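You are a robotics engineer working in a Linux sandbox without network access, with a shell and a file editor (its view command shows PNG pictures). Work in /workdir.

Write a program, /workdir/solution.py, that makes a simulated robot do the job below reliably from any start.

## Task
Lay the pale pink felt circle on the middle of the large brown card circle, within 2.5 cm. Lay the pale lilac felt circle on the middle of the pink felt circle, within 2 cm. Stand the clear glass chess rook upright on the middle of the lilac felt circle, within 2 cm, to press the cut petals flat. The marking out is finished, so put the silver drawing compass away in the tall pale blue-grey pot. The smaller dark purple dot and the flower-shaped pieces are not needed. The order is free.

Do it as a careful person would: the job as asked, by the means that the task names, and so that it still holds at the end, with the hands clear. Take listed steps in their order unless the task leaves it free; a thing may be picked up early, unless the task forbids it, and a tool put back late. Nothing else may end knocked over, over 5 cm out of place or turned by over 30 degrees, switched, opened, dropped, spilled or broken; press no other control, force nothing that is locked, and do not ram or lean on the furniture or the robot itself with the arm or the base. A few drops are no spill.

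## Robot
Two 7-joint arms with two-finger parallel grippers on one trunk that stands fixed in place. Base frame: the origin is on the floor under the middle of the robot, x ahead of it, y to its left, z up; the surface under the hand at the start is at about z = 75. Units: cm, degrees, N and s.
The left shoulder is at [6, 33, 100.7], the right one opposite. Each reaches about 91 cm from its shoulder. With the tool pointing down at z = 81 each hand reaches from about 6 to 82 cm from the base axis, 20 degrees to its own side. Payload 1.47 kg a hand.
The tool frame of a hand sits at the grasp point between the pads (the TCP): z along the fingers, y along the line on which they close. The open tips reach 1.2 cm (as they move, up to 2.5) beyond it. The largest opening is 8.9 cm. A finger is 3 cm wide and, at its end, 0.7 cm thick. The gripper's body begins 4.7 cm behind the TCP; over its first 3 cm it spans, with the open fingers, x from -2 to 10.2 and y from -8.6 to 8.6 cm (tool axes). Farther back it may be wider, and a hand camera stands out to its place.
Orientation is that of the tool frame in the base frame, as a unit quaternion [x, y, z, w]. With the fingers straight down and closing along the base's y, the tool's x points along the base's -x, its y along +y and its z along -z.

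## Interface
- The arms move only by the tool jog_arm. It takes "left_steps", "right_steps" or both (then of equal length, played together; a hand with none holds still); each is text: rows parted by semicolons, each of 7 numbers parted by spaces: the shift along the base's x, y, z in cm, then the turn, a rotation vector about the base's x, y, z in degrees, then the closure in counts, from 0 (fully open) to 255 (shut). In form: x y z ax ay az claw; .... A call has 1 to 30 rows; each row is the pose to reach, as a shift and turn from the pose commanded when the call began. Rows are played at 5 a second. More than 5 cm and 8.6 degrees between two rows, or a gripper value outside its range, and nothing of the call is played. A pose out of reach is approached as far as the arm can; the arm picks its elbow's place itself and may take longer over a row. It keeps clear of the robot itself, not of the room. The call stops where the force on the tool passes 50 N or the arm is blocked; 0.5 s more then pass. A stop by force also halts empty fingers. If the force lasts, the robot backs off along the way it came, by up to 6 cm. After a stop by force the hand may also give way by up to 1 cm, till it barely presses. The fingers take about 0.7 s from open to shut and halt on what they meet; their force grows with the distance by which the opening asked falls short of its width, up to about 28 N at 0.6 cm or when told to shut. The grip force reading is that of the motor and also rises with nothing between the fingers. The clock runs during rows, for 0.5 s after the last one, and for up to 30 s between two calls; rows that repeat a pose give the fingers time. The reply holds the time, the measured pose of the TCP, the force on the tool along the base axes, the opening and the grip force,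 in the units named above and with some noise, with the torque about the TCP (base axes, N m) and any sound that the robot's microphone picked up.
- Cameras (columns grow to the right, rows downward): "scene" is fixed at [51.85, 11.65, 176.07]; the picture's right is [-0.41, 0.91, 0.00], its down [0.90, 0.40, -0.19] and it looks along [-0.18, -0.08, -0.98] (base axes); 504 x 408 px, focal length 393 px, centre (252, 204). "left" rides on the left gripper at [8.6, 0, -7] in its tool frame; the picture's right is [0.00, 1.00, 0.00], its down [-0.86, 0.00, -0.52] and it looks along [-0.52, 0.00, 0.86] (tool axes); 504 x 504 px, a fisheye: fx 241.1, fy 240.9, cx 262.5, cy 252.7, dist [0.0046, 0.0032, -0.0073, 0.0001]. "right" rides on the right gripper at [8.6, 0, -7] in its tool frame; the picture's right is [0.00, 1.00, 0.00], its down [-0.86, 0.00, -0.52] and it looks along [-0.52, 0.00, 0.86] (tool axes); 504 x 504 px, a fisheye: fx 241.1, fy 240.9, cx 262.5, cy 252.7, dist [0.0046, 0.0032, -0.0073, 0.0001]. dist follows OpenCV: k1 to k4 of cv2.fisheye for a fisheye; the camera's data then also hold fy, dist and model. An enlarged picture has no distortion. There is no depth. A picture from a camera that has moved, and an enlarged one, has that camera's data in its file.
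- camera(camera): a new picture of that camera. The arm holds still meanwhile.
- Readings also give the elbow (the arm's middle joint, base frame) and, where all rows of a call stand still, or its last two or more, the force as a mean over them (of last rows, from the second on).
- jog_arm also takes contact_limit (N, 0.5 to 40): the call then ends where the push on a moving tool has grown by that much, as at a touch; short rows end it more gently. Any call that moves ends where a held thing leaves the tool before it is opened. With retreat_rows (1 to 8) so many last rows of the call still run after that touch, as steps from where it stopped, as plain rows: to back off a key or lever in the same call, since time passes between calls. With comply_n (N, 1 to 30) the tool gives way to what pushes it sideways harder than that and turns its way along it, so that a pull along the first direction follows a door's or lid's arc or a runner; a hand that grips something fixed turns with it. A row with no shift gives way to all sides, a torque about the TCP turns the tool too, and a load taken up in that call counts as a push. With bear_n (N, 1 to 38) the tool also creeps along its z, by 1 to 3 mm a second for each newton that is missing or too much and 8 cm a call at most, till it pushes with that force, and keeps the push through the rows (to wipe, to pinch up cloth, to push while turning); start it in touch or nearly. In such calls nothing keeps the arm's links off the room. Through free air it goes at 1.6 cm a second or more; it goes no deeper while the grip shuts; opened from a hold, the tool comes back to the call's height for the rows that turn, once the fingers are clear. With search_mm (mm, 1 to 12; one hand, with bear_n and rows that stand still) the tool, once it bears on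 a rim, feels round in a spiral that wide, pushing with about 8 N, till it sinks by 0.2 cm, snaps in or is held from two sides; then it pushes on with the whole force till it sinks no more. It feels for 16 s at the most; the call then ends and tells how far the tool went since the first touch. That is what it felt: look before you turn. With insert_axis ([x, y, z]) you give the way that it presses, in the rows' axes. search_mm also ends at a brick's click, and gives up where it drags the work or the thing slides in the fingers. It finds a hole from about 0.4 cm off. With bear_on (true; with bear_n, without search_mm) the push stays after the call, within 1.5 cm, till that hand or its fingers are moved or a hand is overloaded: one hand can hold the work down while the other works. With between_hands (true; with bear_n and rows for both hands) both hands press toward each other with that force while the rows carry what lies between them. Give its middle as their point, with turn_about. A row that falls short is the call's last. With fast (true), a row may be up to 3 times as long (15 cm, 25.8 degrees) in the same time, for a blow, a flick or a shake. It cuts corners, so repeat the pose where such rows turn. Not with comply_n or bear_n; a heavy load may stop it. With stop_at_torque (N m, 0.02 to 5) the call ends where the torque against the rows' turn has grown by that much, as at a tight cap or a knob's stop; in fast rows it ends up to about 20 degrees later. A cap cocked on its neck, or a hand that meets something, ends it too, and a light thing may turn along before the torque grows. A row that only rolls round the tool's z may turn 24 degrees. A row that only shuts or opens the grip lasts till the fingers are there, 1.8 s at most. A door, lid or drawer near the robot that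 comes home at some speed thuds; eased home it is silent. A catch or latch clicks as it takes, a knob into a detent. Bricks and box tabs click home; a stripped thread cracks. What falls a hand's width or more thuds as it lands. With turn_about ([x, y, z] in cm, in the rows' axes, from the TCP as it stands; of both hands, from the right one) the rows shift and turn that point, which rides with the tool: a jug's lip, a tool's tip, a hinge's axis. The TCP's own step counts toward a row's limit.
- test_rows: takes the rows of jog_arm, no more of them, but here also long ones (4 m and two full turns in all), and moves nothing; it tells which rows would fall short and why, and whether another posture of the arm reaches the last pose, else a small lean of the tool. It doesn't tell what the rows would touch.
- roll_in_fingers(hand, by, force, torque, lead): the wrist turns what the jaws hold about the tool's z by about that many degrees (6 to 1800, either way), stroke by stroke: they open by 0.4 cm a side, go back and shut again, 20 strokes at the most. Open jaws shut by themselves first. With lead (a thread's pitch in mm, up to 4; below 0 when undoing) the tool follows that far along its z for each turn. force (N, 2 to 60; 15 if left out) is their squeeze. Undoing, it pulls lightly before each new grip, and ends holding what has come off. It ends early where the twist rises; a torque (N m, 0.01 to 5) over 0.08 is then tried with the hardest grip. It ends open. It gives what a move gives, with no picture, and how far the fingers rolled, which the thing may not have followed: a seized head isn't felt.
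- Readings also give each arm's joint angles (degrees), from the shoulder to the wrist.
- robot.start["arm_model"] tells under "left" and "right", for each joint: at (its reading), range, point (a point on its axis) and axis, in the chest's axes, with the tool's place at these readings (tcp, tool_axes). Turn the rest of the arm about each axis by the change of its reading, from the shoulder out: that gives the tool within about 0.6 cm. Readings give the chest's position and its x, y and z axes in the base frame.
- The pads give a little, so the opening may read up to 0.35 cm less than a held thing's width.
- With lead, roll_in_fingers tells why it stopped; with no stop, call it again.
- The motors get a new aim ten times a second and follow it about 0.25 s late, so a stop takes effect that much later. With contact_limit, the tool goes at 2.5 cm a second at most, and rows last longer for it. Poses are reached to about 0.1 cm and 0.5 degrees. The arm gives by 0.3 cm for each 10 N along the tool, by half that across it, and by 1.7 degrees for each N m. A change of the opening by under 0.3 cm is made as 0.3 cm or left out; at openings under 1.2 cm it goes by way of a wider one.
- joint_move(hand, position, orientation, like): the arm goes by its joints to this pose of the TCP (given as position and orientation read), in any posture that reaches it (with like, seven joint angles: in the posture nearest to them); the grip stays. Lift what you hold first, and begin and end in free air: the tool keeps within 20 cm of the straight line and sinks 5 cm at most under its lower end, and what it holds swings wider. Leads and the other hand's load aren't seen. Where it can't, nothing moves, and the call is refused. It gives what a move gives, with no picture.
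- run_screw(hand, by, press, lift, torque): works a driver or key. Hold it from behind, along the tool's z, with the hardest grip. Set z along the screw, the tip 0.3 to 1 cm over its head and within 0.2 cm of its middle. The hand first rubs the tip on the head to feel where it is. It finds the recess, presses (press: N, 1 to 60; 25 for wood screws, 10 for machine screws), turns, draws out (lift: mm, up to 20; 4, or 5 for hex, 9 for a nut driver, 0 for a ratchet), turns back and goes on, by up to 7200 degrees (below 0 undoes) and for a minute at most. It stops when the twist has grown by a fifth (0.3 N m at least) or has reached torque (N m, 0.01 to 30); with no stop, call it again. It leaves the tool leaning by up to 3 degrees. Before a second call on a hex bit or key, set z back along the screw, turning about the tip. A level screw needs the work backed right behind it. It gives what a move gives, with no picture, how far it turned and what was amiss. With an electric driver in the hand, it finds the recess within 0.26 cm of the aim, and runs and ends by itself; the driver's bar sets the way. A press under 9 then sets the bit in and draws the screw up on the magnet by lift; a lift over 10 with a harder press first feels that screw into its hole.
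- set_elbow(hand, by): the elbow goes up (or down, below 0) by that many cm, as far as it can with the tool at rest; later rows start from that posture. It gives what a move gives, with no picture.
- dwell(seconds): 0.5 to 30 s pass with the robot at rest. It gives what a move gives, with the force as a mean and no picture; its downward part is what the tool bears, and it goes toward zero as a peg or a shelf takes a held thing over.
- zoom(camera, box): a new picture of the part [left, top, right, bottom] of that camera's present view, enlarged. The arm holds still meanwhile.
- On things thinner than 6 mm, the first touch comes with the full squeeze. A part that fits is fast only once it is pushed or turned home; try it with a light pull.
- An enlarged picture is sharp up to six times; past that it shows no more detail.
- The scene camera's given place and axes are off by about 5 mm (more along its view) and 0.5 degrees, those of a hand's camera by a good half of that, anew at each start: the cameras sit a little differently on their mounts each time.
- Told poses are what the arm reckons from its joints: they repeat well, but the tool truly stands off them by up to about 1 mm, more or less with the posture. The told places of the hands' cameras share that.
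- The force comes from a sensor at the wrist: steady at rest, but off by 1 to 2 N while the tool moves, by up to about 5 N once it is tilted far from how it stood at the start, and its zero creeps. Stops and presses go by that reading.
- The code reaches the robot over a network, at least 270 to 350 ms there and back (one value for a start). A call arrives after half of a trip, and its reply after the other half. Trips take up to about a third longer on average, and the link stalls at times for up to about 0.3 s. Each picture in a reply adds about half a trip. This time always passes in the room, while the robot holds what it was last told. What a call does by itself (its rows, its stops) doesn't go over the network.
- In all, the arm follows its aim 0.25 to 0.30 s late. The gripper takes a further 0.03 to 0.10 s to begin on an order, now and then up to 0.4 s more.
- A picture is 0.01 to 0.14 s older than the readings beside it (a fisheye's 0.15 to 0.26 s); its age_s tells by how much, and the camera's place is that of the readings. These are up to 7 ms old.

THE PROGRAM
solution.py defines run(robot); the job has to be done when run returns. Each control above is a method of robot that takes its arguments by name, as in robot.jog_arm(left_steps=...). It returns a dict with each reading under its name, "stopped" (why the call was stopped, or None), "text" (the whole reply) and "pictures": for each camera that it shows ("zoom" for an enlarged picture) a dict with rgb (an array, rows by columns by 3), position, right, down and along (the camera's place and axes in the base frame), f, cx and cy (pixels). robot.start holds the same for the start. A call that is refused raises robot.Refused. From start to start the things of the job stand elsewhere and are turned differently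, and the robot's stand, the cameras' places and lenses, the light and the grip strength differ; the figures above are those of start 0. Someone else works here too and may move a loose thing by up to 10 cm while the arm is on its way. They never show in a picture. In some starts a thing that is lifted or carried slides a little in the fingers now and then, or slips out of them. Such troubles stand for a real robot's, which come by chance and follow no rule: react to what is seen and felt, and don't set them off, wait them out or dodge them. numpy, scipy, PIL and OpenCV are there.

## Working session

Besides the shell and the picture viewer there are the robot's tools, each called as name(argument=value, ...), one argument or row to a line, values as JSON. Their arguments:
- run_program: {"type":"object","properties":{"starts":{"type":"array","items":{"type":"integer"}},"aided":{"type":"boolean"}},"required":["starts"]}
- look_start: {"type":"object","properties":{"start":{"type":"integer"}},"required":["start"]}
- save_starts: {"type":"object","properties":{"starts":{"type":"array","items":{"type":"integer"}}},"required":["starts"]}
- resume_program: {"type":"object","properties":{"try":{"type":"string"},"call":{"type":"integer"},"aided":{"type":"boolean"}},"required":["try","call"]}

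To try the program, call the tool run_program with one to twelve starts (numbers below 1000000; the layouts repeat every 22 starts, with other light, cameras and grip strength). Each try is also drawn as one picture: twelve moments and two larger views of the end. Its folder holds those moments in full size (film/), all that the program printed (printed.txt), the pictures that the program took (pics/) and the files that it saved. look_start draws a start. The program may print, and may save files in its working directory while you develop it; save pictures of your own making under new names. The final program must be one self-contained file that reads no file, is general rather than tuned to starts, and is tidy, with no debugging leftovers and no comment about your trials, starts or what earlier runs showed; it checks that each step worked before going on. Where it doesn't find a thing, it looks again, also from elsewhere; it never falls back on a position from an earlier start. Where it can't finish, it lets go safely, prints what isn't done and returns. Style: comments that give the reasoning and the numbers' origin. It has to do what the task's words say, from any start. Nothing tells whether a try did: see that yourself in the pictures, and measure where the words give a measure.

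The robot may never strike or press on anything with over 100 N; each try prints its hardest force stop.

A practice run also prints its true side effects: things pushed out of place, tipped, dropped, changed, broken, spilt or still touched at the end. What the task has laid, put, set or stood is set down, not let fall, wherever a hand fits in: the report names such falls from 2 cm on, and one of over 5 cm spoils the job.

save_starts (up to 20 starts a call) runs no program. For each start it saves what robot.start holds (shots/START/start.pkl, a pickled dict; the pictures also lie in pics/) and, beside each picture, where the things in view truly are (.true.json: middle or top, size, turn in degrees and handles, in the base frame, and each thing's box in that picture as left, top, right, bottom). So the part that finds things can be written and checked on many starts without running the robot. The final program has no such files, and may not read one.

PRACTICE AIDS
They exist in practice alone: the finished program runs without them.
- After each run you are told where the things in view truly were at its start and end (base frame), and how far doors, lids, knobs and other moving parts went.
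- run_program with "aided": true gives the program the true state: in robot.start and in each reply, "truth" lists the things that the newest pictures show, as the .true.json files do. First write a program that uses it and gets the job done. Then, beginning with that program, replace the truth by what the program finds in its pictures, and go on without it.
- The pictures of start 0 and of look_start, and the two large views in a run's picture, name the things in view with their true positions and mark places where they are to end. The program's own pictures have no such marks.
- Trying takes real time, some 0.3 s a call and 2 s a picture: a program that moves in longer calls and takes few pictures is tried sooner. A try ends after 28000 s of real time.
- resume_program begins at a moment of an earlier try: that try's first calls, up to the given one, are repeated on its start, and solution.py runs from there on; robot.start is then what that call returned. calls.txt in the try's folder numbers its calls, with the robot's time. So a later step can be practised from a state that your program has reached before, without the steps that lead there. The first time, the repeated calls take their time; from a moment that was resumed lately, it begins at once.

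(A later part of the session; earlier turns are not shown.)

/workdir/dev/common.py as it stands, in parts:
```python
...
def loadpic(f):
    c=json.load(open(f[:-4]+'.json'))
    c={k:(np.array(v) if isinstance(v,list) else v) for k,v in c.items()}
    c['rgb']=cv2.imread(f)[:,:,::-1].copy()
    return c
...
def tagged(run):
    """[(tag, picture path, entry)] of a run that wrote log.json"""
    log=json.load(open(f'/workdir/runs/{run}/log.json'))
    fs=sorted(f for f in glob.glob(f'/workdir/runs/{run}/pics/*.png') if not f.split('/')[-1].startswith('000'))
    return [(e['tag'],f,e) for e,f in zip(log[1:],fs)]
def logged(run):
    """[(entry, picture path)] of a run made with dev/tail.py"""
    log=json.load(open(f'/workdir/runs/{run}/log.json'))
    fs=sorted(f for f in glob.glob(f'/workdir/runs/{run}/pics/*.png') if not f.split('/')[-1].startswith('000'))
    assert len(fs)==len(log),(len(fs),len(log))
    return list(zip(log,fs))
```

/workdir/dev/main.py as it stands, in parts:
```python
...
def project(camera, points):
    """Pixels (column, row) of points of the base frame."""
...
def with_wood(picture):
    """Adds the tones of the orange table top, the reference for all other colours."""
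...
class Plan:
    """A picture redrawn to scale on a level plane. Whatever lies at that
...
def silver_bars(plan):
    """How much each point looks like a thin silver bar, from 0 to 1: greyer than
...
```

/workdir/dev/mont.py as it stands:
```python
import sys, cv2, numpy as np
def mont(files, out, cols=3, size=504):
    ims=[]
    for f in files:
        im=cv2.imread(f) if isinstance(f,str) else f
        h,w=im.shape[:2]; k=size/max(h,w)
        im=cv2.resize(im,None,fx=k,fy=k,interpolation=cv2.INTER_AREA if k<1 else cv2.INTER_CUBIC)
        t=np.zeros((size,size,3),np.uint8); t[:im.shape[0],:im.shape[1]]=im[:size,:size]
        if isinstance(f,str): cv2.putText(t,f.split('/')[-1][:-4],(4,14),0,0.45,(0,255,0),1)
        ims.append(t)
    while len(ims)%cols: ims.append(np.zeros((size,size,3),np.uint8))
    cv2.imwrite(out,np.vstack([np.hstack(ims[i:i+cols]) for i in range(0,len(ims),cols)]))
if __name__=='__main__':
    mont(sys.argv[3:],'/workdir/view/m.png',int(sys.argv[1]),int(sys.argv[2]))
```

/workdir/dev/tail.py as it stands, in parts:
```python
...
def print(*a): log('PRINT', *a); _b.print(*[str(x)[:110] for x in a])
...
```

```bash
cd /workdir; grep -n "SEE rook\|PRINT" runs/018_start10/out.txt | sed -n 1,70p | cut -c1-150; tail -1 runs/018_start10/out.txt; python3 - <<'E'
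import sys; sys.path.insert(0,'dev')
from common import *
L=logged('018_start10')
for e,f in L:
    if e['tag']=='see_rook' and 'glass chess rook' in e['truth']:
        t=e['truth']['glass chess rook']; print(e['n'],f.split('/')[-1],e['near'],{k:t[k] for k in t if k in('centre','tilt','top_z','yaw')})
E
```

```text
55:  125 PRINT dropped compass [44.9  -0.45 94.94]
56:  125 PRINT Trouble: dev drop
97:  216 PRINT Trouble: the left hand cannot reach [82. 24. 91.]
105:  229 PRINT Trouble: the left hand cannot reach [82. 24. 91.]
113:  242 PRINT Trouble: the left hand cannot reach [82. 23. 91.]
121:  255 PRINT Trouble: the left hand cannot reach [82. 23. 91.]
129:  268 PRINT Trouble: the left hand cannot reach [82. 24. 91.]
152:  311 PRINT dropped pink [ 45.53 -18.1   85.07]
153:  311 PRINT Trouble: dev drop
205:  413 PRINT dropped lilac [ 45.36 -21.84  85.14]
206:  413 PRINT Trouble: dev drop
244:    0 SEE rook pic 272 None score 0.23 err None true [51.   8.3]
246:    0 SEE rook pic 275 None score 0.34 err None true [51.   8.3]
248:    0 SEE rook pic 278 None score 0.17 err None true [51.   8.3]
250:    0 SEE rook pic 281 None score 0.33 err None true [51.   8.3]
252:    0 SEE rook pic 284 None score 0.12 err None true [51.   8.3]
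254:    0 SEE rook pic 287 None score 0.11 err None true [51.   8.3]
256:    0 SEE rook pic 290 None score 0.13 err None true [51.   8.3]
258:    0 SEE rook pic 293 None score 0.27 err None true [51.   8.3]
260:    0 SEE rook pic 296 None score 0.19 err None true [51.   8.3]
262:    0 SEE rook pic 299 None score 0.17 err None true [51.   8.3]
264:    0 SEE rook pic 302 None score 0.13 err None true [51.   8.3]
266:    0 SEE rook pic 305 None score 0.13 err None true [51.   8.3]
268:    0 SEE rook pic 308 None score 0.16 err None true [51.   8.3]
269:    0 PRINT Trouble: the rook is nowhere to be seen
275:    0 SEE rook pic 315 None score 0.21 err None true [51.   8.3]
277:    0 SEE rook pic 318 [51.14  8.06] score 0.40 err [ 0.14 -0.24] true [51.   8.3]
280:    0 SEE rook pic 322 [51.18  8.17] score 0.49 err [ 0.18 -0.13] true [51.   8.3]
282:    0 SEE rook pic 325 [50.86  7.94] score 0.45 err [-0.14 -0.36] true [51.   8.3]
290:  574 PRINT dropped rook [51.94 -7.49 86.59]
291:  574 PRINT Trouble: dev drop
298:    0 SEE rook pic 340 None score 0.26 err None true [51.9 -7.4]
300:    0 SEE rook pic 343 [51.89 -7.54] score 0.50 err [-0.01 -0.14] true [51.9 -7.4]
303:    0 SEE rook pic 347 [52.12 -7.47] score 0.46 err [ 0.22 -0.07] true [51.9 -7.4]
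305:    0 SEE rook pic 350 None score 0.35 err None true [51.9 -7.4]
308:    0 SEE rook pic 354 [51.92 -7.55] score 0.48 err [ 0.02 -0.15] true [51.9 -7.4]
311:    0 SEE rook pic 358 [52.09 -7.44] score 0.44 err [ 0.19 -0.04] true [51.9 -7.4]
313:    0 SEE rook pic 361 None score 0.33 err None true [51.9 -7.4]
316:    0 SEE rook pic 365 [51.94 -7.6 ] score 0.49 err [ 0.04 -0.2 ] true [51.9 -7.4]
319:    0 SEE rook pic 369 [52.09 -7.46] score 0.45 err [ 0.19 -0.06] true [51.9 -7.4]
321:    0 SEE rook pic 372 None score 0.32 err None true [51.9 -7.4]
324:    0 SEE rook pic 376 [51.94 -7.59] score 0.50 err [ 0.04 -0.19] true [51.9 -7.4]
327:    0 SEE rook pic 380 [52.12 -7.46] score 0.47 err [ 0.22 -0.06] true [51.9 -7.4]
329:    0 SEE rook pic 383 None score 0.34 err None true [51.9 -7.4]
332:    0 SEE rook pic 387 None score 0.20 err None true [51.9 -7.4]
334:    0 SEE rook pic 390 None score 0.20 err None true [51.9 -7.4]
336:    0 SEE rook pic 393 [ 74.29 -12.18] score 0.37 err [22.39 -4.78] true [51.9 -7.4]
339:    0 SEE rook pic 397 None score 0.14 err None true [51.9 -7.4]
341:    0 SEE rook pic 400 [ 74.31 -12.14] score 0.37 err [22.41 -4.74] true [51.9 -7.4]
344:    0 SEE rook pic 404 None score 0.16 err None true [51.9 -7.4]
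346:    0 SEE rook pic 407 None score 0.20 err None true [51.9 -7.4]
348:    0 SEE rook pic 410 None score 0.16 err None true [51.9 -7.4]
350:    0 SEE rook pic 413 None score 0.23 err None true [51.9 -7.4]
352:    0 SEE rook pic 416 None score 0.25 err None true [51.9 -7.4]
354:    0 SEE rook pic 419 None score 0.19 err None true [51.9 -7.4]
356:    0 SEE rook pic 422 None score 0.14 err None true [51.9 -7.4]
358:    0 SEE rook pic 425 None score 0.22 err None true [51.9 -7.4]
360:    0 SEE rook pic 428 None score 0.13 err None true [51.9 -7.4]
361:    0 PRINT Trouble: the rook is nowhere to be seen
367:    0 SEE rook pic 435 None score 0.28 err None true [51.9 -7.4]
369:    0 SEE rook pic 438 None score 0.17 err None true [51.9 -7.4]
371:    0 SEE rook pic 441 None score 0.16 err None true [51.9 -7.4]
373:    0 SEE rook pic 444 [51.97 -7.53] score 0.40 err [ 0.07 -0.13] true [51.9 -7.4]
376:    0 SEE rook pic 448 [52.09 -7.45] score 0.44 err [ 0.19 -0.05] true [51.9 -7.4]
378:    0 SEE rook pic 451 None score 0.31 err None true [51.9 -7.4]
381:    0 SEE rook pic 455 None score 0.35 err None true [51.9 -7.4]
383:    0 SEE rook pic 458 None score 0.27 err None true [51.9 -7.4]
385:    0 SEE rook pic 461 None score 0.21 err None true [51.9 -7.4]
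387:    0 SEE rook pic 464 [51.79 -7.52] score 0.37 err [-0.11 -0.12] true [51.9 -7.4]
390:    0 SEE rook pic 468 [52.11 -7.46] score 0.44 err [ 0.21 -0.06] true [51.9 -7.4]
 1482 END {'card': [[59.3, -17.4, 75.0], 75.0, 1.0], 'pink': [[58.8, -17.3, 75.5], 75.9, 1.0], 'lilac': [[59.1, -17.1, 75.9], 76.8, 0.93], 'pot': [[69.0, 16.0, 79.7], 3], 'compass': [[45.9, -1.2, 75.5], 1], 'rook': [[51.9, -7.4, 77.5], 0]}
272 163_left.png [42.0, -5.0] {'centre': [51.0, 8.3, 77.8], 'yaw': -150.0, 'tilt': 0}
275 165_zoom.png [42.0, 10.0] {'centre': [51.0, 8.3, 77.8], 'yaw': -150.0, 'tilt': 0}
278 168_zoom.png [57.0, -5.0] {'centre': [51.0, 8.3, 77.8], 'yaw': -150.0, 'tilt': 0}
281 174_left.png [57.0, 10.0] {'centre': [51.0, 8.3, 77.8], 'yaw': -150.0, 'tilt': 0}
284 177_left.png [27.0, -5.0] {'centre': [51.0, 8.3, 77.8], 'yaw': -150.0, 'tilt': 0}
287 183_left.png [42.0, -20.0] {'centre': [51.0, 8.3, 77.8], 'yaw': -150.0, 'tilt': 0}
290 185_zoom.png [27.0, 10.0] {'centre': [51.0, 8.3, 77.8], 'yaw': -150.0, 'tilt': 0}
293 188_zoom.png [57.0, -20.0] {'centre': [51.0, 8.3, 77.8], 'yaw': -150.0, 'tilt': 0}
296 193_left.png [42.0, 25.0] {'centre': [51.0, 8.3, 77.8], 'yaw': -150.0, 'tilt': 0}
299 198_right.png [72.0, -5.0] {'centre': [51.0, 8.3, 77.8], 'yaw': -150.0, 'tilt': 0}
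302 203_right.png [57.0, 25.0] {'centre': [51.0, 8.3, 77.8], 'yaw': -150.0, 'tilt': 0}
305 220_right.png [27.0, 25.0] {'centre': [51.0, 8.3, 77.8], 'yaw': -150.0, 'tilt': 0}
308 223_right.png [72.0, -20.0] {'centre': [51.0, 8.3, 77.8], 'yaw': -150.0, 'tilt': 0}
315 254_right.png [47.0, -5.0] {'centre': [51.0, 8.3, 77.8], 'yaw': -150.0, 'tilt': 0}
318 260_right.png [47.0, 10.0] {'centre': [51.0, 8.3, 77.8], 'yaw': -150.0, 'tilt': 0}
322 276_right.png [51.14085244347145, 8.059233002634366] {'centre': [51.0, 8.3, 77.8], 'yaw': -150.0, 'tilt': 0}
325 279_right.png [51.17654671608377, 8.16577007544341] {'centre': [51.0, 8.3, 77.8], 'yaw': -150.0, 'tilt': 0}
340 310_right.png [59.3718804562585, -17.502464321420565] {'centre': [51.9, -7.4, 77.5], 'yaw': -149.0, 'tilt': 0}
343 313_right.png [51.94, -7.49] {'centre': [51.9, -7.4, 77.5], 'yaw': -149.0, 'tilt': 0}
347 316_right.png [51.891144345267264, -7.543156482795506] {'centre': [51.9, -7.4, 77.5], 'yaw': -149.0, 'tilt': 0}
350 319_right.png [52.12255001001992, -7.466584901139898] {'centre': [51.9, -7.4, 77.5], 'yaw': -149.0, 'tilt': 0}
354 322_right.png [51.94, -7.49] {'centre': [51.9, -7.4, 77.5], 'yaw': -149.0, 'tilt': 0}
358 326_right.png [51.921638111476526, -7.54610646263902] {'centre': [51.9, -7.4, 77.5], 'yaw': -149.0, 'tilt': 0}
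361 329_right.png [52.09390030061278, -7.4445568294987625] {'centre': [51.9, -7.4, 77.5], 'yaw': -149.0, 'tilt': 0}
365 332_right.png [52.0, -5.0] {'centre': [51.9, -7.4, 77.5], 'yaw': -149.0, 'tilt': 0}
369 335_right.png [51.94128741707274, -7.60231885783435] {'centre': [51.9, -7.4, 77.5], 'yaw': -149.0, 'tilt': 0}
372 338_right.png [52.08692831161591, -7.459432832089092] {'centre': [51.9, -7.4, 77.5], 'yaw': -149.0, 'tilt': 0}
376 341_right.png [52.0, -5.0] {'centre': [51.9, -7.4, 77.5], 'yaw': -149.0, 'tilt': 0}
380 345_right.png [51.941130646316985, -7.585236525819139] {'centre': [51.9, -7.4, 77.5], 'yaw': -149.0, 'tilt': 0}
383 348_right.png [52.123464237079496, -7.458200854207779] {'centre': [51.9, -7.4, 77.5], 'yaw': -149.0, 'tilt': 0}
387 351_right.png [52.0, -20.0] {'centre': [51.9, -7.4, 77.5], 'yaw': -149.0, 'tilt': 0}
390 354_right.png [37.0, -5.0] {'centre': [51.9, -7.4, 77.5], 'yaw': -149.0, 'tilt': 0}
393 356_right.png [67.0, -5.0] {'centre': [51.9, -7.4, 77.5], 'yaw': -149.0, 'tilt': 0}
397 359_zoom.png [74.29480625538869, -12.180186409422545] {'centre': [51.9, -7.4, 77.5], 'yaw': -149.0, 'tilt': 0}
400 362_zoom.png [67.0, -5.0] {'centre': [51.9, -7.4, 77.5], 'yaw': -149.0, 'tilt': 0}
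404 367_zoom.png [74.30545907530349, -12.136141771002695] {'centre': [51.9, -7.4, 77.5], 'yaw': -149.0, 'tilt': 0}
407 370_zoom.png [52.0, 10.0] {'centre': [51.9, -7.4, 77.5], 'yaw': -149.0, 'tilt': 0}
410 382_right.png [37.0, -20.0] {'centre': [51.9, -7.4, 77.5], 'yaw': -149.0, 'tilt': 0}
413 384_right.png [67.0, -20.0] {'centre': [51.9, -7.4, 77.5], 'yaw': -149.0, 'tilt': 0}
416 387_right.png [37.0, 10.0] {'centre': [51.9, -7.4, 77.5], 'yaw': -149.0, 'tilt': 0}
419 392_right.png [67.0, 10.0] {'centre': [51.9, -7.4, 77.5], 'yaw': -149.0, 'tilt': 0}
422 395_right.png [52.0, 25.0] {'centre': [51.9, -7.4, 77.5], 'yaw': -149.0, 'tilt': 0}
425 399_right.png [82.0, -20.0] {'centre': [51.9, -7.4, 77.5], 'yaw': -149.0, 'tilt': 0}
428 403_right.png [37.0, 25.0] {'centre': [51.9, -7.4, 77.5], 'yaw': -149.0, 'tilt': 0}
435 411_zoom.png [74.30545907530349, -12.136141771002695] {'centre': [51.9, -7.4, 77.5], 'yaw': -149.0, 'tilt': 0}
438 415_zoom.png [72.0, -5.0] {'centre': [51.9, -7.4, 77.5], 'yaw': -149.0, 'tilt': 0}
441 419_zoom.png [72.0, -20.0] {'centre': [51.9, -7.4, 77.5], 'yaw': -149.0, 'tilt': 0}
444 423_zoom.png [57.0, -5.0] {'centre': [51.9, -7.4, 77.5], 'yaw': -149.0, 'tilt': 0}
448 427_zoom.png [51.97162288188796, -7.533441750334708] {'centre': [51.9, -7.4, 77.5], 'yaw': -149.0, 'tilt': 0}
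451 430_zoom.png [52.08952197057034, -7.44984064128778] {'centre': [51.9, -7.4, 77.5], 'yaw': -149.0, 'tilt': 0}
455 434_zoom.png [57.0, -5.0] {'centre': [51.9, -7.4, 77.5], 'yaw': -149.0, 'tilt': 0}
458 437_zoom.png [57.0, -20.0] {'centre': [51.9, -7.4, 77.5], 'yaw': -149.0, 'tilt': 0}
461 440_zoom.png [57.0, 10.0] {'centre': [51.9, -7.4, 77.5], 'yaw': -149.0, 'tilt': 0}
464 445_zoom.png [42.0, -5.0] {'centre': [51.9, -7.4, 77.5], 'yaw': -149.0, 'tilt': 0}
468 448_zoom.png [51.79293959147633, -7.518228729008879] {'centre': [51.9, -7.4, 77.5], 'yaw': -149.0, 'tilt': 0}
471 452_zoom.png [52.11444129521912, -7.457654997364383] {'centre': [51.9, -7.4, 77.5], 'yaw': -149.0, 'tilt': 0}
475 455_zoom.png [42.0, -5.0] {'centre': [51.9, -7.4, 77.5], 'yaw': -149.0, 'tilt': 0}
478 458_zoom.png [42.0, -20.0] {'centre': [51.9, -7.4, 77.5], 'yaw': -149.0, 'tilt': 0}
481 461_zoom.png [42.0, 10.0] {'centre': [51.9, -7.4, 77.5], 'yaw': -149.0, 'tilt': 0}
484 464_zoom.png [57.0, 25.0] {'centre': [51.9, -7.4, 77.5], 'yaw': -149.0, 'tilt': 0}
487 467_zoom.png [27.0, -5.0] {'centre': [51.9, -7.4, 77.5], 'yaw': -149.0, 'tilt': 0}
490 471_zoom.png [42.0, 25.0] {'centre': [51.9, -7.4, 77.5], 'yaw': -149.0, 'tilt': 0}
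493 474_zoom.png [27.0, 10.0] {'centre': [51.9, -7.4, 77.5], 'yaw': -149.0, 'tilt': 0}
496 477_zoom.png [27.0, 25.0] {'centre': [51.9, -7.4, 77.5], 'yaw': -149.0, 'tilt': 0}
502 484_zoom.png [59.4016508425582, -17.503261730292486] {'centre': [51.9, -7.4, 77.5], 'yaw': -149.0, 'tilt': 0}
505 487_zoom.png [51.79293959147633, -7.518228729008879] {'centre': [51.9, -7.4, 77.5], 'yaw': -149.0, 'tilt': 0}
509 490_zoom.png [51.89921461845034, -7.51933913774997] {'centre': [51.9, -7.4, 77.5], 'yaw': -149.0, 'tilt': 0}
512 493_zoom.png [52.10805129559665, -7.4540601842897924] {'centre': [51.9, -7.4, 77.5], 'yaw': -149.0, 'tilt': 0}
516 498_zoom.png [51.79293959147633, -7.518228729008879] {'centre': [51.9, -7.4, 77.5], 'yaw': -149.0, 'tilt': 0}
520 501_zoom.png [51.89358730886246, -7.509763574776313] {'centre': [51.9, -7.4, 77.5], 'yaw': -149.0, 'tilt': 0}
523 505_zoom.png [52.121308839210954, -7.441791960897117] {'centre': [51.9, -7.4, 77.5], 'yaw': -149.0, 'tilt': 0}
527 508_zoom.png [47.0, -5.0] {'centre': [51.9, -7.4, 77.5], 'yaw': -149.0, 'tilt': 0}
531 511_zoom.png [51.97373463021576, -7.545677554416912] {'centre': [51.9, -7.4, 77.5], 'yaw': -149.0, 'tilt': 0}
534 514_zoom.png [52.107983778871706, -7.467136495885051] {'centre': [51.9, -7.4, 77.5], 'yaw': -149.0, 'tilt': 0}
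538 518_zoom.png [47.0, -5.0] {'centre': [51.9, -7.4, 77.5], 'yaw': -149.0, 'tilt': 0}
542 521_zoom.png [51.95346635736591, -7.561913068952608] {'centre': [51.9, -7.4, 77.5], 'yaw': -149.0, 'tilt': 0}
545 525_zoom.png [52.093686478000336, -7.464745916894284] {'centre': [51.9, -7.4, 77.5], 'yaw': -149.0, 'tilt': 0}
549 529_zoom.png [62.0, -5.0] {'centre': [51.9, -7.4, 77.5], 'yaw': -149.0, 'tilt': 0}
552 532_zoom.png [47.0, -20.0] {'centre': [51.9, -7.4, 77.5], 'yaw': -149.0, 'tilt': 0}
555 535_zoom.png [62.0, -20.0] {'centre': [51.9, -7.4, 77.5], 'yaw': -149.0, 'tilt': 0}
558 538_zoom.png [47.0, 10.0] {'centre': [51.9, -7.4, 77.5], 'yaw': -149.0, 'tilt': 0}
561 541_zoom.png [32.0, -5.0] {'centre': [51.9, -7.4, 77.5], 'yaw': -149.0, 'tilt': 0}
564 544_zoom.png [62.0, 10.0] {'centre': [51.9, -7.4, 77.5], 'yaw': -149.0, 'tilt': 0}
567 547_zoom.png [32.0, -20.0] {'centre': [51.9, -7.4, 77.5], 'yaw': -149.0, 'tilt': 0}
570 550_right.png [77.0, -5.0] {'centre': [51.9, -7.4, 77.5], 'yaw': -149.0, 'tilt': 0}
573 552_right.png [32.0, 10.0] {'centre': [51.9, -7.4, 77.5], 'yaw': -149.0, 'tilt': 0}
576 555_right.png [77.0, -20.0] {'centre': [51.9, -7.4, 77.5], 'yaw': -149.0, 'tilt': 0}
579 560_right.png [47.0, 25.0] {'centre': [51.9, -7.4, 77.5], 'yaw': -149.0, 'tilt': 0}
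582 563_right.png [32.0, 25.0] {'centre': [51.9, -7.4, 77.5], 'yaw': -149.0, 'tilt': 0}
588 572_zoom.png [59.38309888076327, -17.491739758075745] {'centre': [51.9, -7.4, 77.5], 'yaw': -149.0, 'tilt': 0}
591 575_zoom.png [51.95346635736591, -7.561913068952608] {'centre': [51.9, -7.4, 77.5], 'yaw': -149.0, 'tilt': 0}
595 579_zoom.png [51.894359120028916, -7.551540519975928] {'centre': [51.9, -7.4, 77.5], 'yaw': -149.0, 'tilt': 0}
598 583_zoom.png [52.11809153927424, -7.470114498967289] {'centre': [51.9, -7.4, 77.5], 'yaw': -149.0, 'tilt': 0}
602 586_zoom.png [51.95346635736591, -7.561913068952608] {'centre': [51.9, -7.4, 77.5], 'yaw': -149.0, 'tilt': 0}
606 590_zoom.png [51.90312167178462, -7.5489164860709055] {'centre': [51.9, -7.4, 77.5], 'yaw': -149.0, 'tilt': 0}
609 595_zoom.png [52.089045899358574, -7.451286608901793] {'centre': [51.9, -7.4, 77.5], 'yaw': -149.0, 'tilt': 0}
613 598_zoom.png [52.0, -5.0] {'centre': [51.9, -7.4, 77.5], 'yaw': -149.0, 'tilt': 0}
617 602_zoom.png [51.93658380003705, -7.601612507625159] {'centre': [51.9, -7.4, 77.5], 'yaw': -149.0, 'tilt': 0}
620 605_zoom.png [52.1017635016767, -7.487945831950893] {'centre': [51.9, -7.4, 77.5], 'yaw': -149.0, 'tilt': 0}
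624 608_zoom.png [52.0, -5.0] {'centre': [51.9, -7.4, 77.5], 'yaw': -149.0, 'tilt': 0}
628 611_zoom.png [51.94093098033905, -7.6008515686772435] {'centre': [51.9, -7.4, 77.5], 'yaw': -149.0, 'tilt': 0}
631 614_zoom.png [52.09133380189565, -7.477986932299836] {'centre': [51.9, -7.4, 77.5], 'yaw': -149.0, 'tilt': 0}
635 617_zoom.png [52.0, -20.0] {'centre': [51.9, -7.4, 77.5], 'yaw': -149.0, 'tilt': 0}
638 620_zoom.png [37.0, -5.0] {'centre': [51.9, -7.4, 77.5], 'yaw': -149.0, 'tilt': 0}
641 623_zoom.png [67.0, -5.0] {'centre': [51.9, -7.4, 77.5], 'yaw': -149.0, 'tilt': 0}
645 627_zoom.png [74.32321099626164, -12.153327291512522] {'centre': [51.9, -7.4, 77.5], 'yaw': -149.0, 'tilt': 0}
648 630_zoom.png [67.0, -5.0] {'centre': [51.9, -7.4, 77.5], 'yaw': -149.0, 'tilt': 0}
652 633_zoom.png [74.31726358710584, -12.160375696923747] {'centre': [51.9, -7.4, 77.5], 'yaw': -149.0, 'tilt': 0}
655 636_zoom.png [52.0, 10.0] {'centre': [51.9, -7.4, 77.5], 'yaw': -149.0, 'tilt': 0}
658 639_right.png [37.0, -20.0] {'centre': [51.9, -7.4, 77.5], 'yaw': -149.0, 'tilt': 0}
661 641_right.png [67.0, -20.0] {'centre': [51.9, -7.4, 77.5], 'yaw': -149.0, 'tilt': 0}
664 644_right.png [37.0, 10.0] {'centre': [51.9, -7.4, 77.5], 'yaw': -149.0, 'tilt': 0}
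667 648_right.png [67.0, 10.0] {'centre': [51.9, -7.4, 77.5], 'yaw': -149.0, 'tilt': 0}
670 651_right.png [82.0, -20.0] {'centre': [51.9, -7.4, 77.5], 'yaw': -149.0, 'tilt': 0}
673 655_right.png [52.0, 25.0] {'centre': [51.9, -7.4, 77.5], 'yaw': -149.0, 'tilt': 0}
676 659_right.png [37.0, 25.0] {'centre': [51.9, -7.4, 77.5], 'yaw': -149.0, 'tilt': 0}
683 668_zoom.png [74.31726358710584, -12.160375696923747] {'centre': [51.9, -7.4, 77.5], 'yaw': -149.0, 'tilt': 0}
686 672_zoom.png [72.0, -5.0] {'centre': [51.9, -7.4, 77.5], 'yaw': -149.0, 'tilt': 0}
689 675_zoom.png [72.0, -20.0] {'centre': [51.9, -7.4, 77.5], 'yaw': -149.0, 'tilt': 0}
692 679_zoom.png [57.0, -5.0] {'centre': [51.9, -7.4, 77.5], 'yaw': -149.0, 'tilt': 0}
696 683_zoom.png [51.93846628450696, -7.5342342486941964] {'centre': [51.9, -7.4, 77.5], 'yaw': -149.0, 'tilt': 0}
699 686_zoom.png [52.11252721555237, -7.435912052394226] {'centre': [51.9, -7.4, 77.5], 'yaw': -149.0, 'tilt': 0}
703 690_zoom.png [57.0, -5.0] {'centre': [51.9, -7.4, 77.5], 'yaw': -149.0, 'tilt': 0}
706 693_zoom.png [57.0, -20.0] {'centre': [51.9, -7.4, 77.5], 'yaw': -149.0, 'tilt': 0}
709 696_zoom.png [57.0, 10.0] {'centre': [51.9, -7.4, 77.5], 'yaw': -149.0, 'tilt': 0}
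712 700_zoom.png [42.0, -5.0] {'centre': [51.9, -7.4, 77.5], 'yaw': -149.0, 'tilt': 0}
716 703_zoom.png [51.75000319460282, -7.518287960059636] {'centre': [51.9, -7.4, 77.5], 'yaw': -149.0, 'tilt': 0}
719 708_zoom.png [52.06551750615511, -7.454719563021909] {'centre': [51.9, -7.4, 77.5], 'yaw': -149.0, 'tilt': 0}
723 711_zoom.png [42.0, -5.0] {'centre': [51.9, -7.4, 77.5], 'yaw': -149.0, 'tilt': 0}
727 714_zoom.png [51.788605369733396, -7.512876929222256] {'centre': [51.9, -7.4, 77.5], 'yaw': -149.0, 'tilt': 0}
730 717_zoom.png [52.11412802286594, -7.471410758560691] {'centre': [51.9, -7.4, 77.5], 'yaw': -149.0, 'tilt': 0}
734 720_zoom.png [42.0, -20.0] {'centre': [51.9, -7.4, 77.5], 'yaw': -149.0, 'tilt': 0}
737 723_zoom.png [42.0, 10.0] {'centre': [51.9, -7.4, 77.5], 'yaw': -149.0, 'tilt': 0}
740 726_zoom.png [57.0, 25.0] {'centre': [51.9, -7.4, 77.5], 'yaw': -149.0, 'tilt': 0}
743 729_zoom.png [27.0, -5.0] {'centre': [51.9, -7.4, 77.5], 'yaw': -149.0, 'tilt': 0}
746 732_zoom.png [42.0, 25.0] {'centre': [51.9, -7.4, 77.5], 'yaw': -149.0, 'tilt': 0}
749 735_right.png [27.0, 10.0] {'centre': [51.9, -7.4, 77.5], 'yaw': -149.0, 'tilt': 0}
752 738_right.png [27.0, 25.0] {'centre': [51.9, -7.4, 77.5], 'yaw': -149.0, 'tilt': 0}
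758 746_zoom.png [59.41265789050884, -17.49382701905711] {'centre': [51.9, -7.4, 77.5], 'yaw': -149.0, 'tilt': 0}
761 749_zoom.png [51.788605369733396, -7.512876929222256] {'centre': [51.9, -7.4, 77.5], 'yaw': -149.0, 'tilt': 0}
765 753_zoom.png [51.87005631281848, -7.533125428113361] {'centre': [51.9, -7.4, 77.5], 'yaw': -149.0, 'tilt': 0}
768 756_zoom.png [52.07336489465643, -7.4480275383605985] {'centre': [51.9, -7.4, 77.5], 'yaw': -149.0, 'tilt': 0}
772 760_zoom.png [51.788605369733396, -7.512876929222256] {'centre': [51.9, -7.4, 77.5], 'yaw': -149.0, 'tilt': 0}
776 763_zoom.png [51.88770100453013, -7.537892769687804] {'centre': [51.9, -7.4, 77.5], 'yaw': -149.0, 'tilt': 0}
779 766_zoom.png [52.10338161233066, -7.45003235224957] {'centre': [51.9, -7.4, 77.5], 'yaw': -149.0, 'tilt': 0}
783 769_zoom.png [47.0, -5.0] {'centre': [51.9, -7.4, 77.5], 'yaw': -149.0, 'tilt': 0}
787 773_zoom.png [51.950628501136116, -7.5600033790237555] {'centre': [51.9, -7.4, 77.5], 'yaw': -149.0, 'tilt': 0}
790 776_zoom.png [52.097795040201426, -7.479417849854421] {'centre': [51.9, -7.4, 77.5], 'yaw': -149.0, 'tilt': 0}
794 780_zoom.png [47.0, -5.0] {'centre': [51.9, -7.4, 77.5], 'yaw': -149.0, 'tilt': 0}
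798 784_zoom.png [51.95132334731089, -7.547657844059466] {'centre': [51.9, -7.4, 77.5], 'yaw': -149.0, 'tilt': 0}
801 788_zoom.png [52.108958088754136, -7.45602822447786] {'centre': [51.9, -7.4, 77.5], 'yaw': -149.0, 'tilt': 0}
805 792_zoom.png [62.0, -5.0] {'centre': [51.9, -7.4, 77.5], 'yaw': -149.0, 'tilt': 0}
808 795_zoom.png [47.0, -20.0] {'centre': [51.9, -7.4, 77.5], 'yaw': -149.0, 'tilt': 0}
811 798_zoom.png [62.0, -20.0] {'centre': [51.9, -7.4, 77.5], 'yaw': -149.0, 'tilt': 0}
814 801_zoom.png [47.0, 10.0] {'centre': [51.9, -7.4, 77.5], 'yaw': -149.0, 'tilt': 0}
817 804_zoom.png [32.0, -5.0] {'centre': [51.9, -7.4, 77.5], 'yaw': -149.0, 'tilt': 0}
820 807_zoom.png [62.0, 10.0] {'centre': [51.9, -7.4, 77.5], 'yaw': -149.0, 'tilt': 0}
823 810_zoom.png [32.0, -20.0] {'centre': [51.9, -7.4, 77.5], 'yaw': -149.0, 'tilt': 0}
826 813_right.png [77.0, -5.0] {'centre': [51.9, -7.4, 77.5], 'yaw': -149.0, 'tilt': 0}
829 815_right.png [32.0, 10.0] {'centre': [51.9, -7.4, 77.5], 'yaw': -149.0, 'tilt': 0}
832 818_right.png [77.0, -20.0] {'centre': [51.9, -7.4, 77.5], 'yaw': -149.0, 'tilt': 0}
835 822_right.png [47.0, 25.0] {'centre': [51.9, -7.4, 77.5], 'yaw': -149.0, 'tilt': 0}
838 825_right.png [32.0, 25.0] {'centre': [51.9, -7.4, 77.5], 'yaw': -149.0, 'tilt': 0}
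844 835_zoom.png [59.39260739476558, -17.475141080074323] {'centre': [51.9, -7.4, 77.5], 'yaw': -149.0, 'tilt': 0}
847 838_zoom.png [51.95132334731089, -7.547657844059466] {'centre': [51.9, -7.4, 77.5], 'yaw': -149.0, 'tilt': 0}
851 842_zoom.png [51.90194476482426, -7.523450524094403] {'centre': [51.9, -7.4, 77.5], 'yaw': -149.0, 'tilt': 0}
854 846_zoom.png [52.082832670788704, -7.488048780283594] {'centre': [51.9, -7.4, 77.5], 'yaw': -149.0, 'tilt': 0}
858 849_zoom.png [51.95132334731089, -7.547657844059466] {'centre': [51.9, -7.4, 77.5], 'yaw': -149.0, 'tilt': 0}
862 853_zoom.png [51.916154455949986, -7.52329517229756] {'centre': [51.9, -7.4, 77.5], 'yaw': -149.0, 'tilt': 0}
865 857_zoom.png [52.088948661884174, -7.446461074037864] {'centre': [51.9, -7.4, 77.5], 'yaw': -149.0, 'tilt': 0}
869 860_zoom.png [52.0, -5.0] {'centre': [51.9, -7.4, 77.5], 'yaw': -149.0, 'tilt': 0}
873 864_zoom.png [51.954161481286825, -7.585690087111454] {'centre': [51.9, -7.4, 77.5], 'yaw': -149.0, 'tilt': 0}
876 867_zoom.png [52.09211119435288, -7.4769070038952] {'centre': [51.9, -7.4, 77.5], 'yaw': -149.0, 'tilt': 0}
880 870_zoom.png [52.0, -5.0] {'centre': [51.9, -7.4, 77.5], 'yaw': -149.0, 'tilt': 0}
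884 873_zoom.png [51.9422281119826, -7.591283234021922] {'centre': [51.9, -7.4, 77.5], 'yaw': -149.0, 'tilt': 0}
887 876_zoom.png [52.09203155467848, -7.461402131580977] {'centre': [51.9, -7.4, 77.5], 'yaw': -149.0, 'tilt': 0}
891 879_zoom.png [52.0, -20.0] {'centre': [51.9, -7.4, 77.5], 'yaw': -149.0, 'tilt': 0}
894 883_zoom.png [37.0, -5.0] {'centre': [51.9, -7.4, 77.5], 'yaw': -149.0, 'tilt': 0}
897 886_zoom.png [67.0, -5.0] {'centre': [51.9, -7.4, 77.5], 'yaw': -149.0, 'tilt': 0}
901 889_zoom.png [74.31983410383157, -12.174658520654232] {'centre': [51.9, -7.4, 77.5], 'yaw': -149.0, 'tilt': 0}
904 892_zoom.png [67.0, -5.0] {'centre': [51.9, -7.4, 77.5], 'yaw': -149.0, 'tilt': 0}
908 895_zoom.png [74.31824829453267, -12.1416574549052] {'centre': [51.9, -7.4, 77.5], 'yaw': -149.0, 'tilt': 0}
911 898_zoom.png [52.0, 10.0] {'centre': [51.9, -7.4, 77.5], 'yaw': -149.0, 'tilt': 0}
914 901_right.png [37.0, -20.0] {'centre': [51.9, -7.4, 77.5], 'yaw': -149.0, 'tilt': 0}
917 903_right.png [67.0, -20.0] {'centre': [51.9, -7.4, 77.5], 'yaw': -149.0, 'tilt': 0}
920 906_right.png [37.0, 10.0] {'centre': [51.9, -7.4, 77.5], 'yaw': -149.0, 'tilt': 0}
923 910_right.png [67.0, 10.0] {'centre': [51.9, -7.4, 77.5], 'yaw': -149.0, 'tilt': 0}
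926 913_right.png [82.0, -20.0] {'centre': [51.9, -7.4, 77.5], 'yaw': -149.0, 'tilt': 0}
929 917_right.png [52.0, 25.0] {'centre': [51.9, -7.4, 77.5], 'yaw': -149.0, 'tilt': 0}
932 921_right.png [37.0, 25.0] {'centre': [51.9, -7.4, 77.5], 'yaw': -149.0, 'tilt': 0}
939 930_zoom.png [74.31824829453267, -12.1416574549052] {'centre': [51.9, -7.4, 77.5], 'yaw': -149.0, 'tilt': 0}
942 934_zoom.png [72.0, -5.0] {'centre': [51.9, -7.4, 77.5], 'yaw': -149.0, 'tilt': 0}
945 937_zoom.png [72.0, -20.0] {'centre': [51.9, -7.4, 77.5], 'yaw': -149.0, 'tilt': 0}
948 941_zoom.png [57.0, -5.0] {'centre': [51.9, -7.4, 77.5], 'yaw': -149.0, 'tilt': 0}
952 945_zoom.png [51.95467873007977, -7.514757040821623] {'centre': [51.9, -7.4, 77.5], 'yaw': -149.0, 'tilt': 0}
955 948_zoom.png [52.08660933209278, -7.442502101602045] {'centre': [51.9, -7.4, 77.5], 'yaw': -149.0, 'tilt': 0}
959 952_zoom.png [57.0, -5.0] {'centre': [51.9, -7.4, 77.5], 'yaw': -149.0, 'tilt': 0}
963 955_zoom.png [51.94014113356918, -7.553739009585278] {'centre': [51.9, -7.4, 77.5], 'yaw': -149.0, 'tilt': 0}
966 958_zoom.png [52.11036701440325, -7.454148442474681] {'centre': [51.9, -7.4, 77.5], 'yaw': -149.0, 'tilt': 0}
970 962_zoom.png [57.0, -20.0] {'centre': [51.9, -7.4, 77.5], 'yaw': -149.0, 'tilt': 0}
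973 965_zoom.png [57.0, 10.0] {'centre': [51.9, -7.4, 77.5], 'yaw': -149.0, 'tilt': 0}
976 969_zoom.png [42.0, -5.0] {'centre': [51.9, -7.4, 77.5], 'yaw': -149.0, 'tilt': 0}
979 972_zoom.png [42.0, -20.0] {'centre': [51.9, -7.4, 77.5], 'yaw': -149.0, 'tilt': 0}
982 975_zoom.png [42.0, 10.0] {'centre': [51.9, -7.4, 77.5], 'yaw': -149.0, 'tilt': 0}
985 978_zoom.png [57.0, 25.0] {'centre': [51.9, -7.4, 77.5], 'yaw': -149.0, 'tilt': 0}
988 982_zoom.png [27.0, -5.0] {'centre': [51.9, -7.4, 77.5], 'yaw': -149.0, 'tilt': 0}
991 985_zoom.png [42.0, 25.0] {'centre': [51.9, -7.4, 77.5], 'yaw': -149.0, 'tilt': 0}
994 988_zoom.png [27.0, 10.0] {'centre': [51.9, -7.4, 77.5], 'yaw': -149.0, 'tilt': 0}
997 991_zoom.png [27.0, 25.0] {'centre': [51.9, -7.4, 77.5], 'yaw': -149.0, 'tilt': 0}
```

View /workdir/runs/018_start10/film/11_1483s.png

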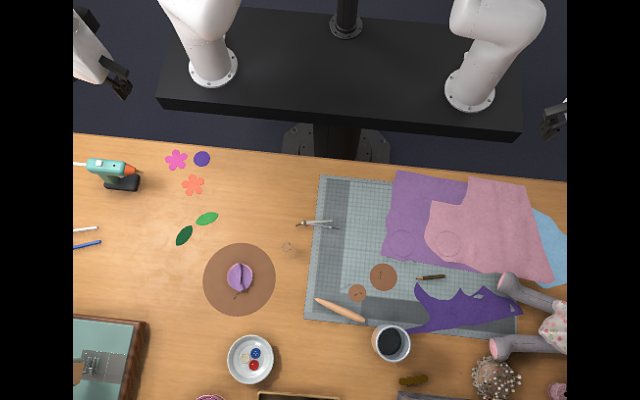

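```bash
cd /workdir; sed -i "s|fs=sorted(f for f in glob.glob(f'/workdir/runs/{run}/pics/\*.png') if not f.split('/')\[-1\].startswith('000'))|fs=sorted((f for f in glob.glob(f'/workdir/runs/{run}/pics/*.png') if not f.split('/')[-1].startswith('000')),key=lambda f:int(f.split('/')[-1].split('_')[0]))|" dev/common.py; python3 - <<'E'
import sys; sys.path.insert(0,'dev')
from common import *; from mont import mont
import main as M
L={e['n']:(e,f) for e,f in logged('018_start10')}
ims=[]
for n in (275,318,322,325,343,347,350,393):
    e,f=L[n]; p=loadpic(f); t=np.array(e['truth']['glass chess rook']['centre']) if n!=393 else np.array([74.3,-12.2,77.8])
    px=M.project(p,t); h=int(p['f']*4/np.linalg.norm(t-p['position']))
    im=cv2.getRectSubPix(p['rgb'][:,:,::-1].copy(),(2*h,2*h),tuple(map(float,px)))
    print(n,f[-12:],p['f'],h,p['position'].round(1)); ims.append(im)
mont(ims,'view/m.png',4,380)
E
cat dev/t6.py | head -50
```

```text
275 317_zoom.png 518.8 72 [ 42.2  10.  105.1]
318 362_zoom.png 517.3 74 [ 47.1   9.9 105.1]
322 367_zoom.png 967.5 176 [57.7 13.8 97.9]
325 370_zoom.png 699.2 177 [57.7 14.  90.9]
343 388_zoom.png 513.6 74 [ 52.1  -7.6 105. ]
347 393_zoom.png 967.5 174 [59.6 -3.4 98. ]
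350 396_zoom.png 701.3 173 [59.8 -3.4 91. ]
393 440_zoom.png 515.3 71 [ 67.3  -5.1 105. ]
import sys, numpy as np, cv2
import main as M
from common import *
from mont import mont
RUNS=['010_start3','010_start8','010_start20']+[f'011_start{s}' for s in (1,7,9,14,17)]
data=[]
for run in RUNS:
    for t,f,e in tagged(run):
        if t in ('rook_tile','rook_near','rook_hover','rook_mid','rook_set'):
            p=loadpic(f); w=M.with_wood(loadpic(prev))['wood']
            ray=p['along']+(252-p['cx'])/p['f']*p['right']+(252-p['cy'])/p['f']*p['down']
            c=p['position']+ray*(77.5-p['position'][2])/ray[2]
            data.append((run,t,dict(p,wood=w),c[:2],11 if t=='rook_tile' else 3,e['truth']))
        prev=f
for run in ('012_start2','012_start14'):
    for e,f in logged(run):
        if e['tag']=='see_rook': data.append((run,str(e['n']),dict(loadpic(f),wood=M.with_wood(loadpic(prev))['wood']),np.array(e['near']),e['reach'],e['truth']))
        prev=f
TT=[];FF=[]
for run,t,p,near,reach,T in data:
    crown = M.Plan(p, near, reach + 2, M.ROOK_TOP, 22)
    foot = M.Plan(p, near, reach + 2, M.ROOK_FOOT, 22)
    c=crown.roundness(crown.edges(), 0.68, 1.1); ff=foot.roundness(foot.edges(), 1.38, 1.54)
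    s=np.sqrt(c.clip(0)*ff.clip(0))
    step=np.linalg.norm([crown.around(crown.tones[...,k],-1,0.6)-crown.around(crown.tones[...,k],1.3,1.7) for k in range(3)],axis=0)
    r=T.get('glass chess rook')
    for i in range(3):
        b=np.unravel_index(s.argmax(),s.shape)
        d=99 if r is None else M.apart(crown.xy[b],r['centre'])
        row=(round(s[b],2),run[4:],t,'c %.2f f %.2f step %.2f'%(c[b],ff[b],step[b]))
        (TT if d<1 else FF).append(row)
        s[np.linalg.norm(crown.xy-crown.xy[b],axis=-1)<1.5]=0
print('true'); [print(*x) for x in sorted(TT)[:10]]
print('max step',sorted(float(x[3].split()[-1]) for x in TT)[-8:])
print('false'); [print(*x) for x in sorted(FF)[::-1][:18]]
```

View /workdir/view/m.png

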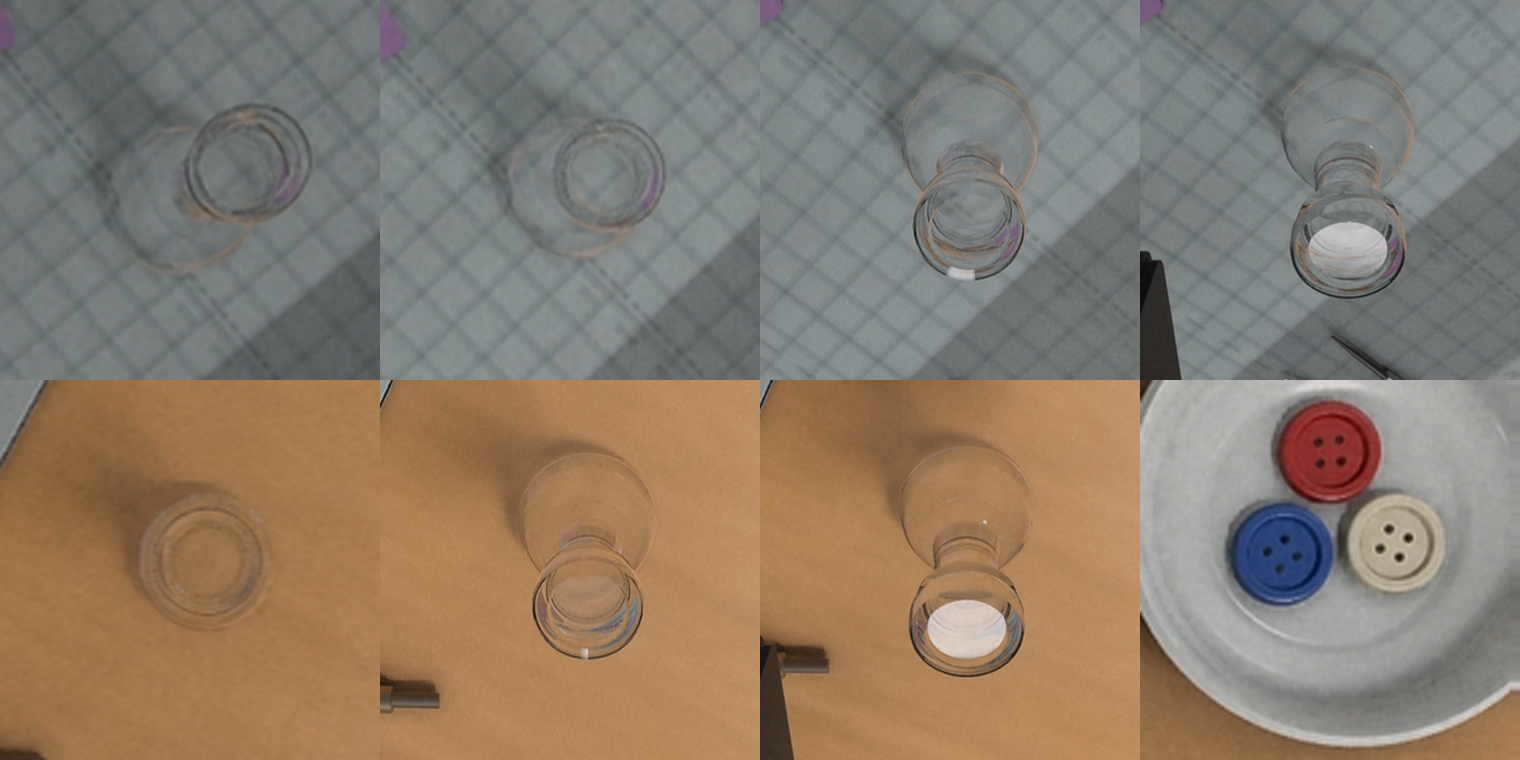

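```bash
cd /workdir; python3 - <<'E'
import sys; sys.path.insert(0,'dev')
from common import *; from mont import mont
import main as M
ims=[]
for run in ('018_start5','018_start10'):
    k=0
    for e,f in logged(run):
        if e['tag']=='see_compass' and 'drawing compass' in e['truth'] and e['n']>(43 if run.endswith('5') else 64):
            t=np.array(e['truth']['drawing compass']['centre'])
            if abs(t[:2]-e['near']).max()<8 and k<2:
                p=loadpic(f); w=M.with_wood(loadpic(prev)); p['wood']=w['wood']; k+=1
                pl=M.Plan(p,t[:2],3,6,75.5,20); b=M.silver_bars(pl)
                px=M.project(p,np.dstack([pl.xy,np.full(pl.xy.shape[:2],75.5)])).astype(np.float32)
                ims+= [cv2.remap(p['rgb'][:,:,::-1].copy(),px,None,cv2.INTER_CUBIC), cv2.cvtColor((b*255).astype(np.uint8),cv2.COLOR_GRAY2BGR)]
                print(run,e['n'],e['truth']['drawing compass'].get('yaw'),t)
        prev=f
mont(ims,'view/m.png',4,380)
E
```

```text
018_start5 53 -96.0 [42.8 14.9 75.6]
018_start5 56 -96.0 [42.8 14.9 75.6]
018_start10 74 -100.0 [45.9 -1.2 75.5]
018_start10 77 -100.0 [45.9 -1.2 75.5]
```

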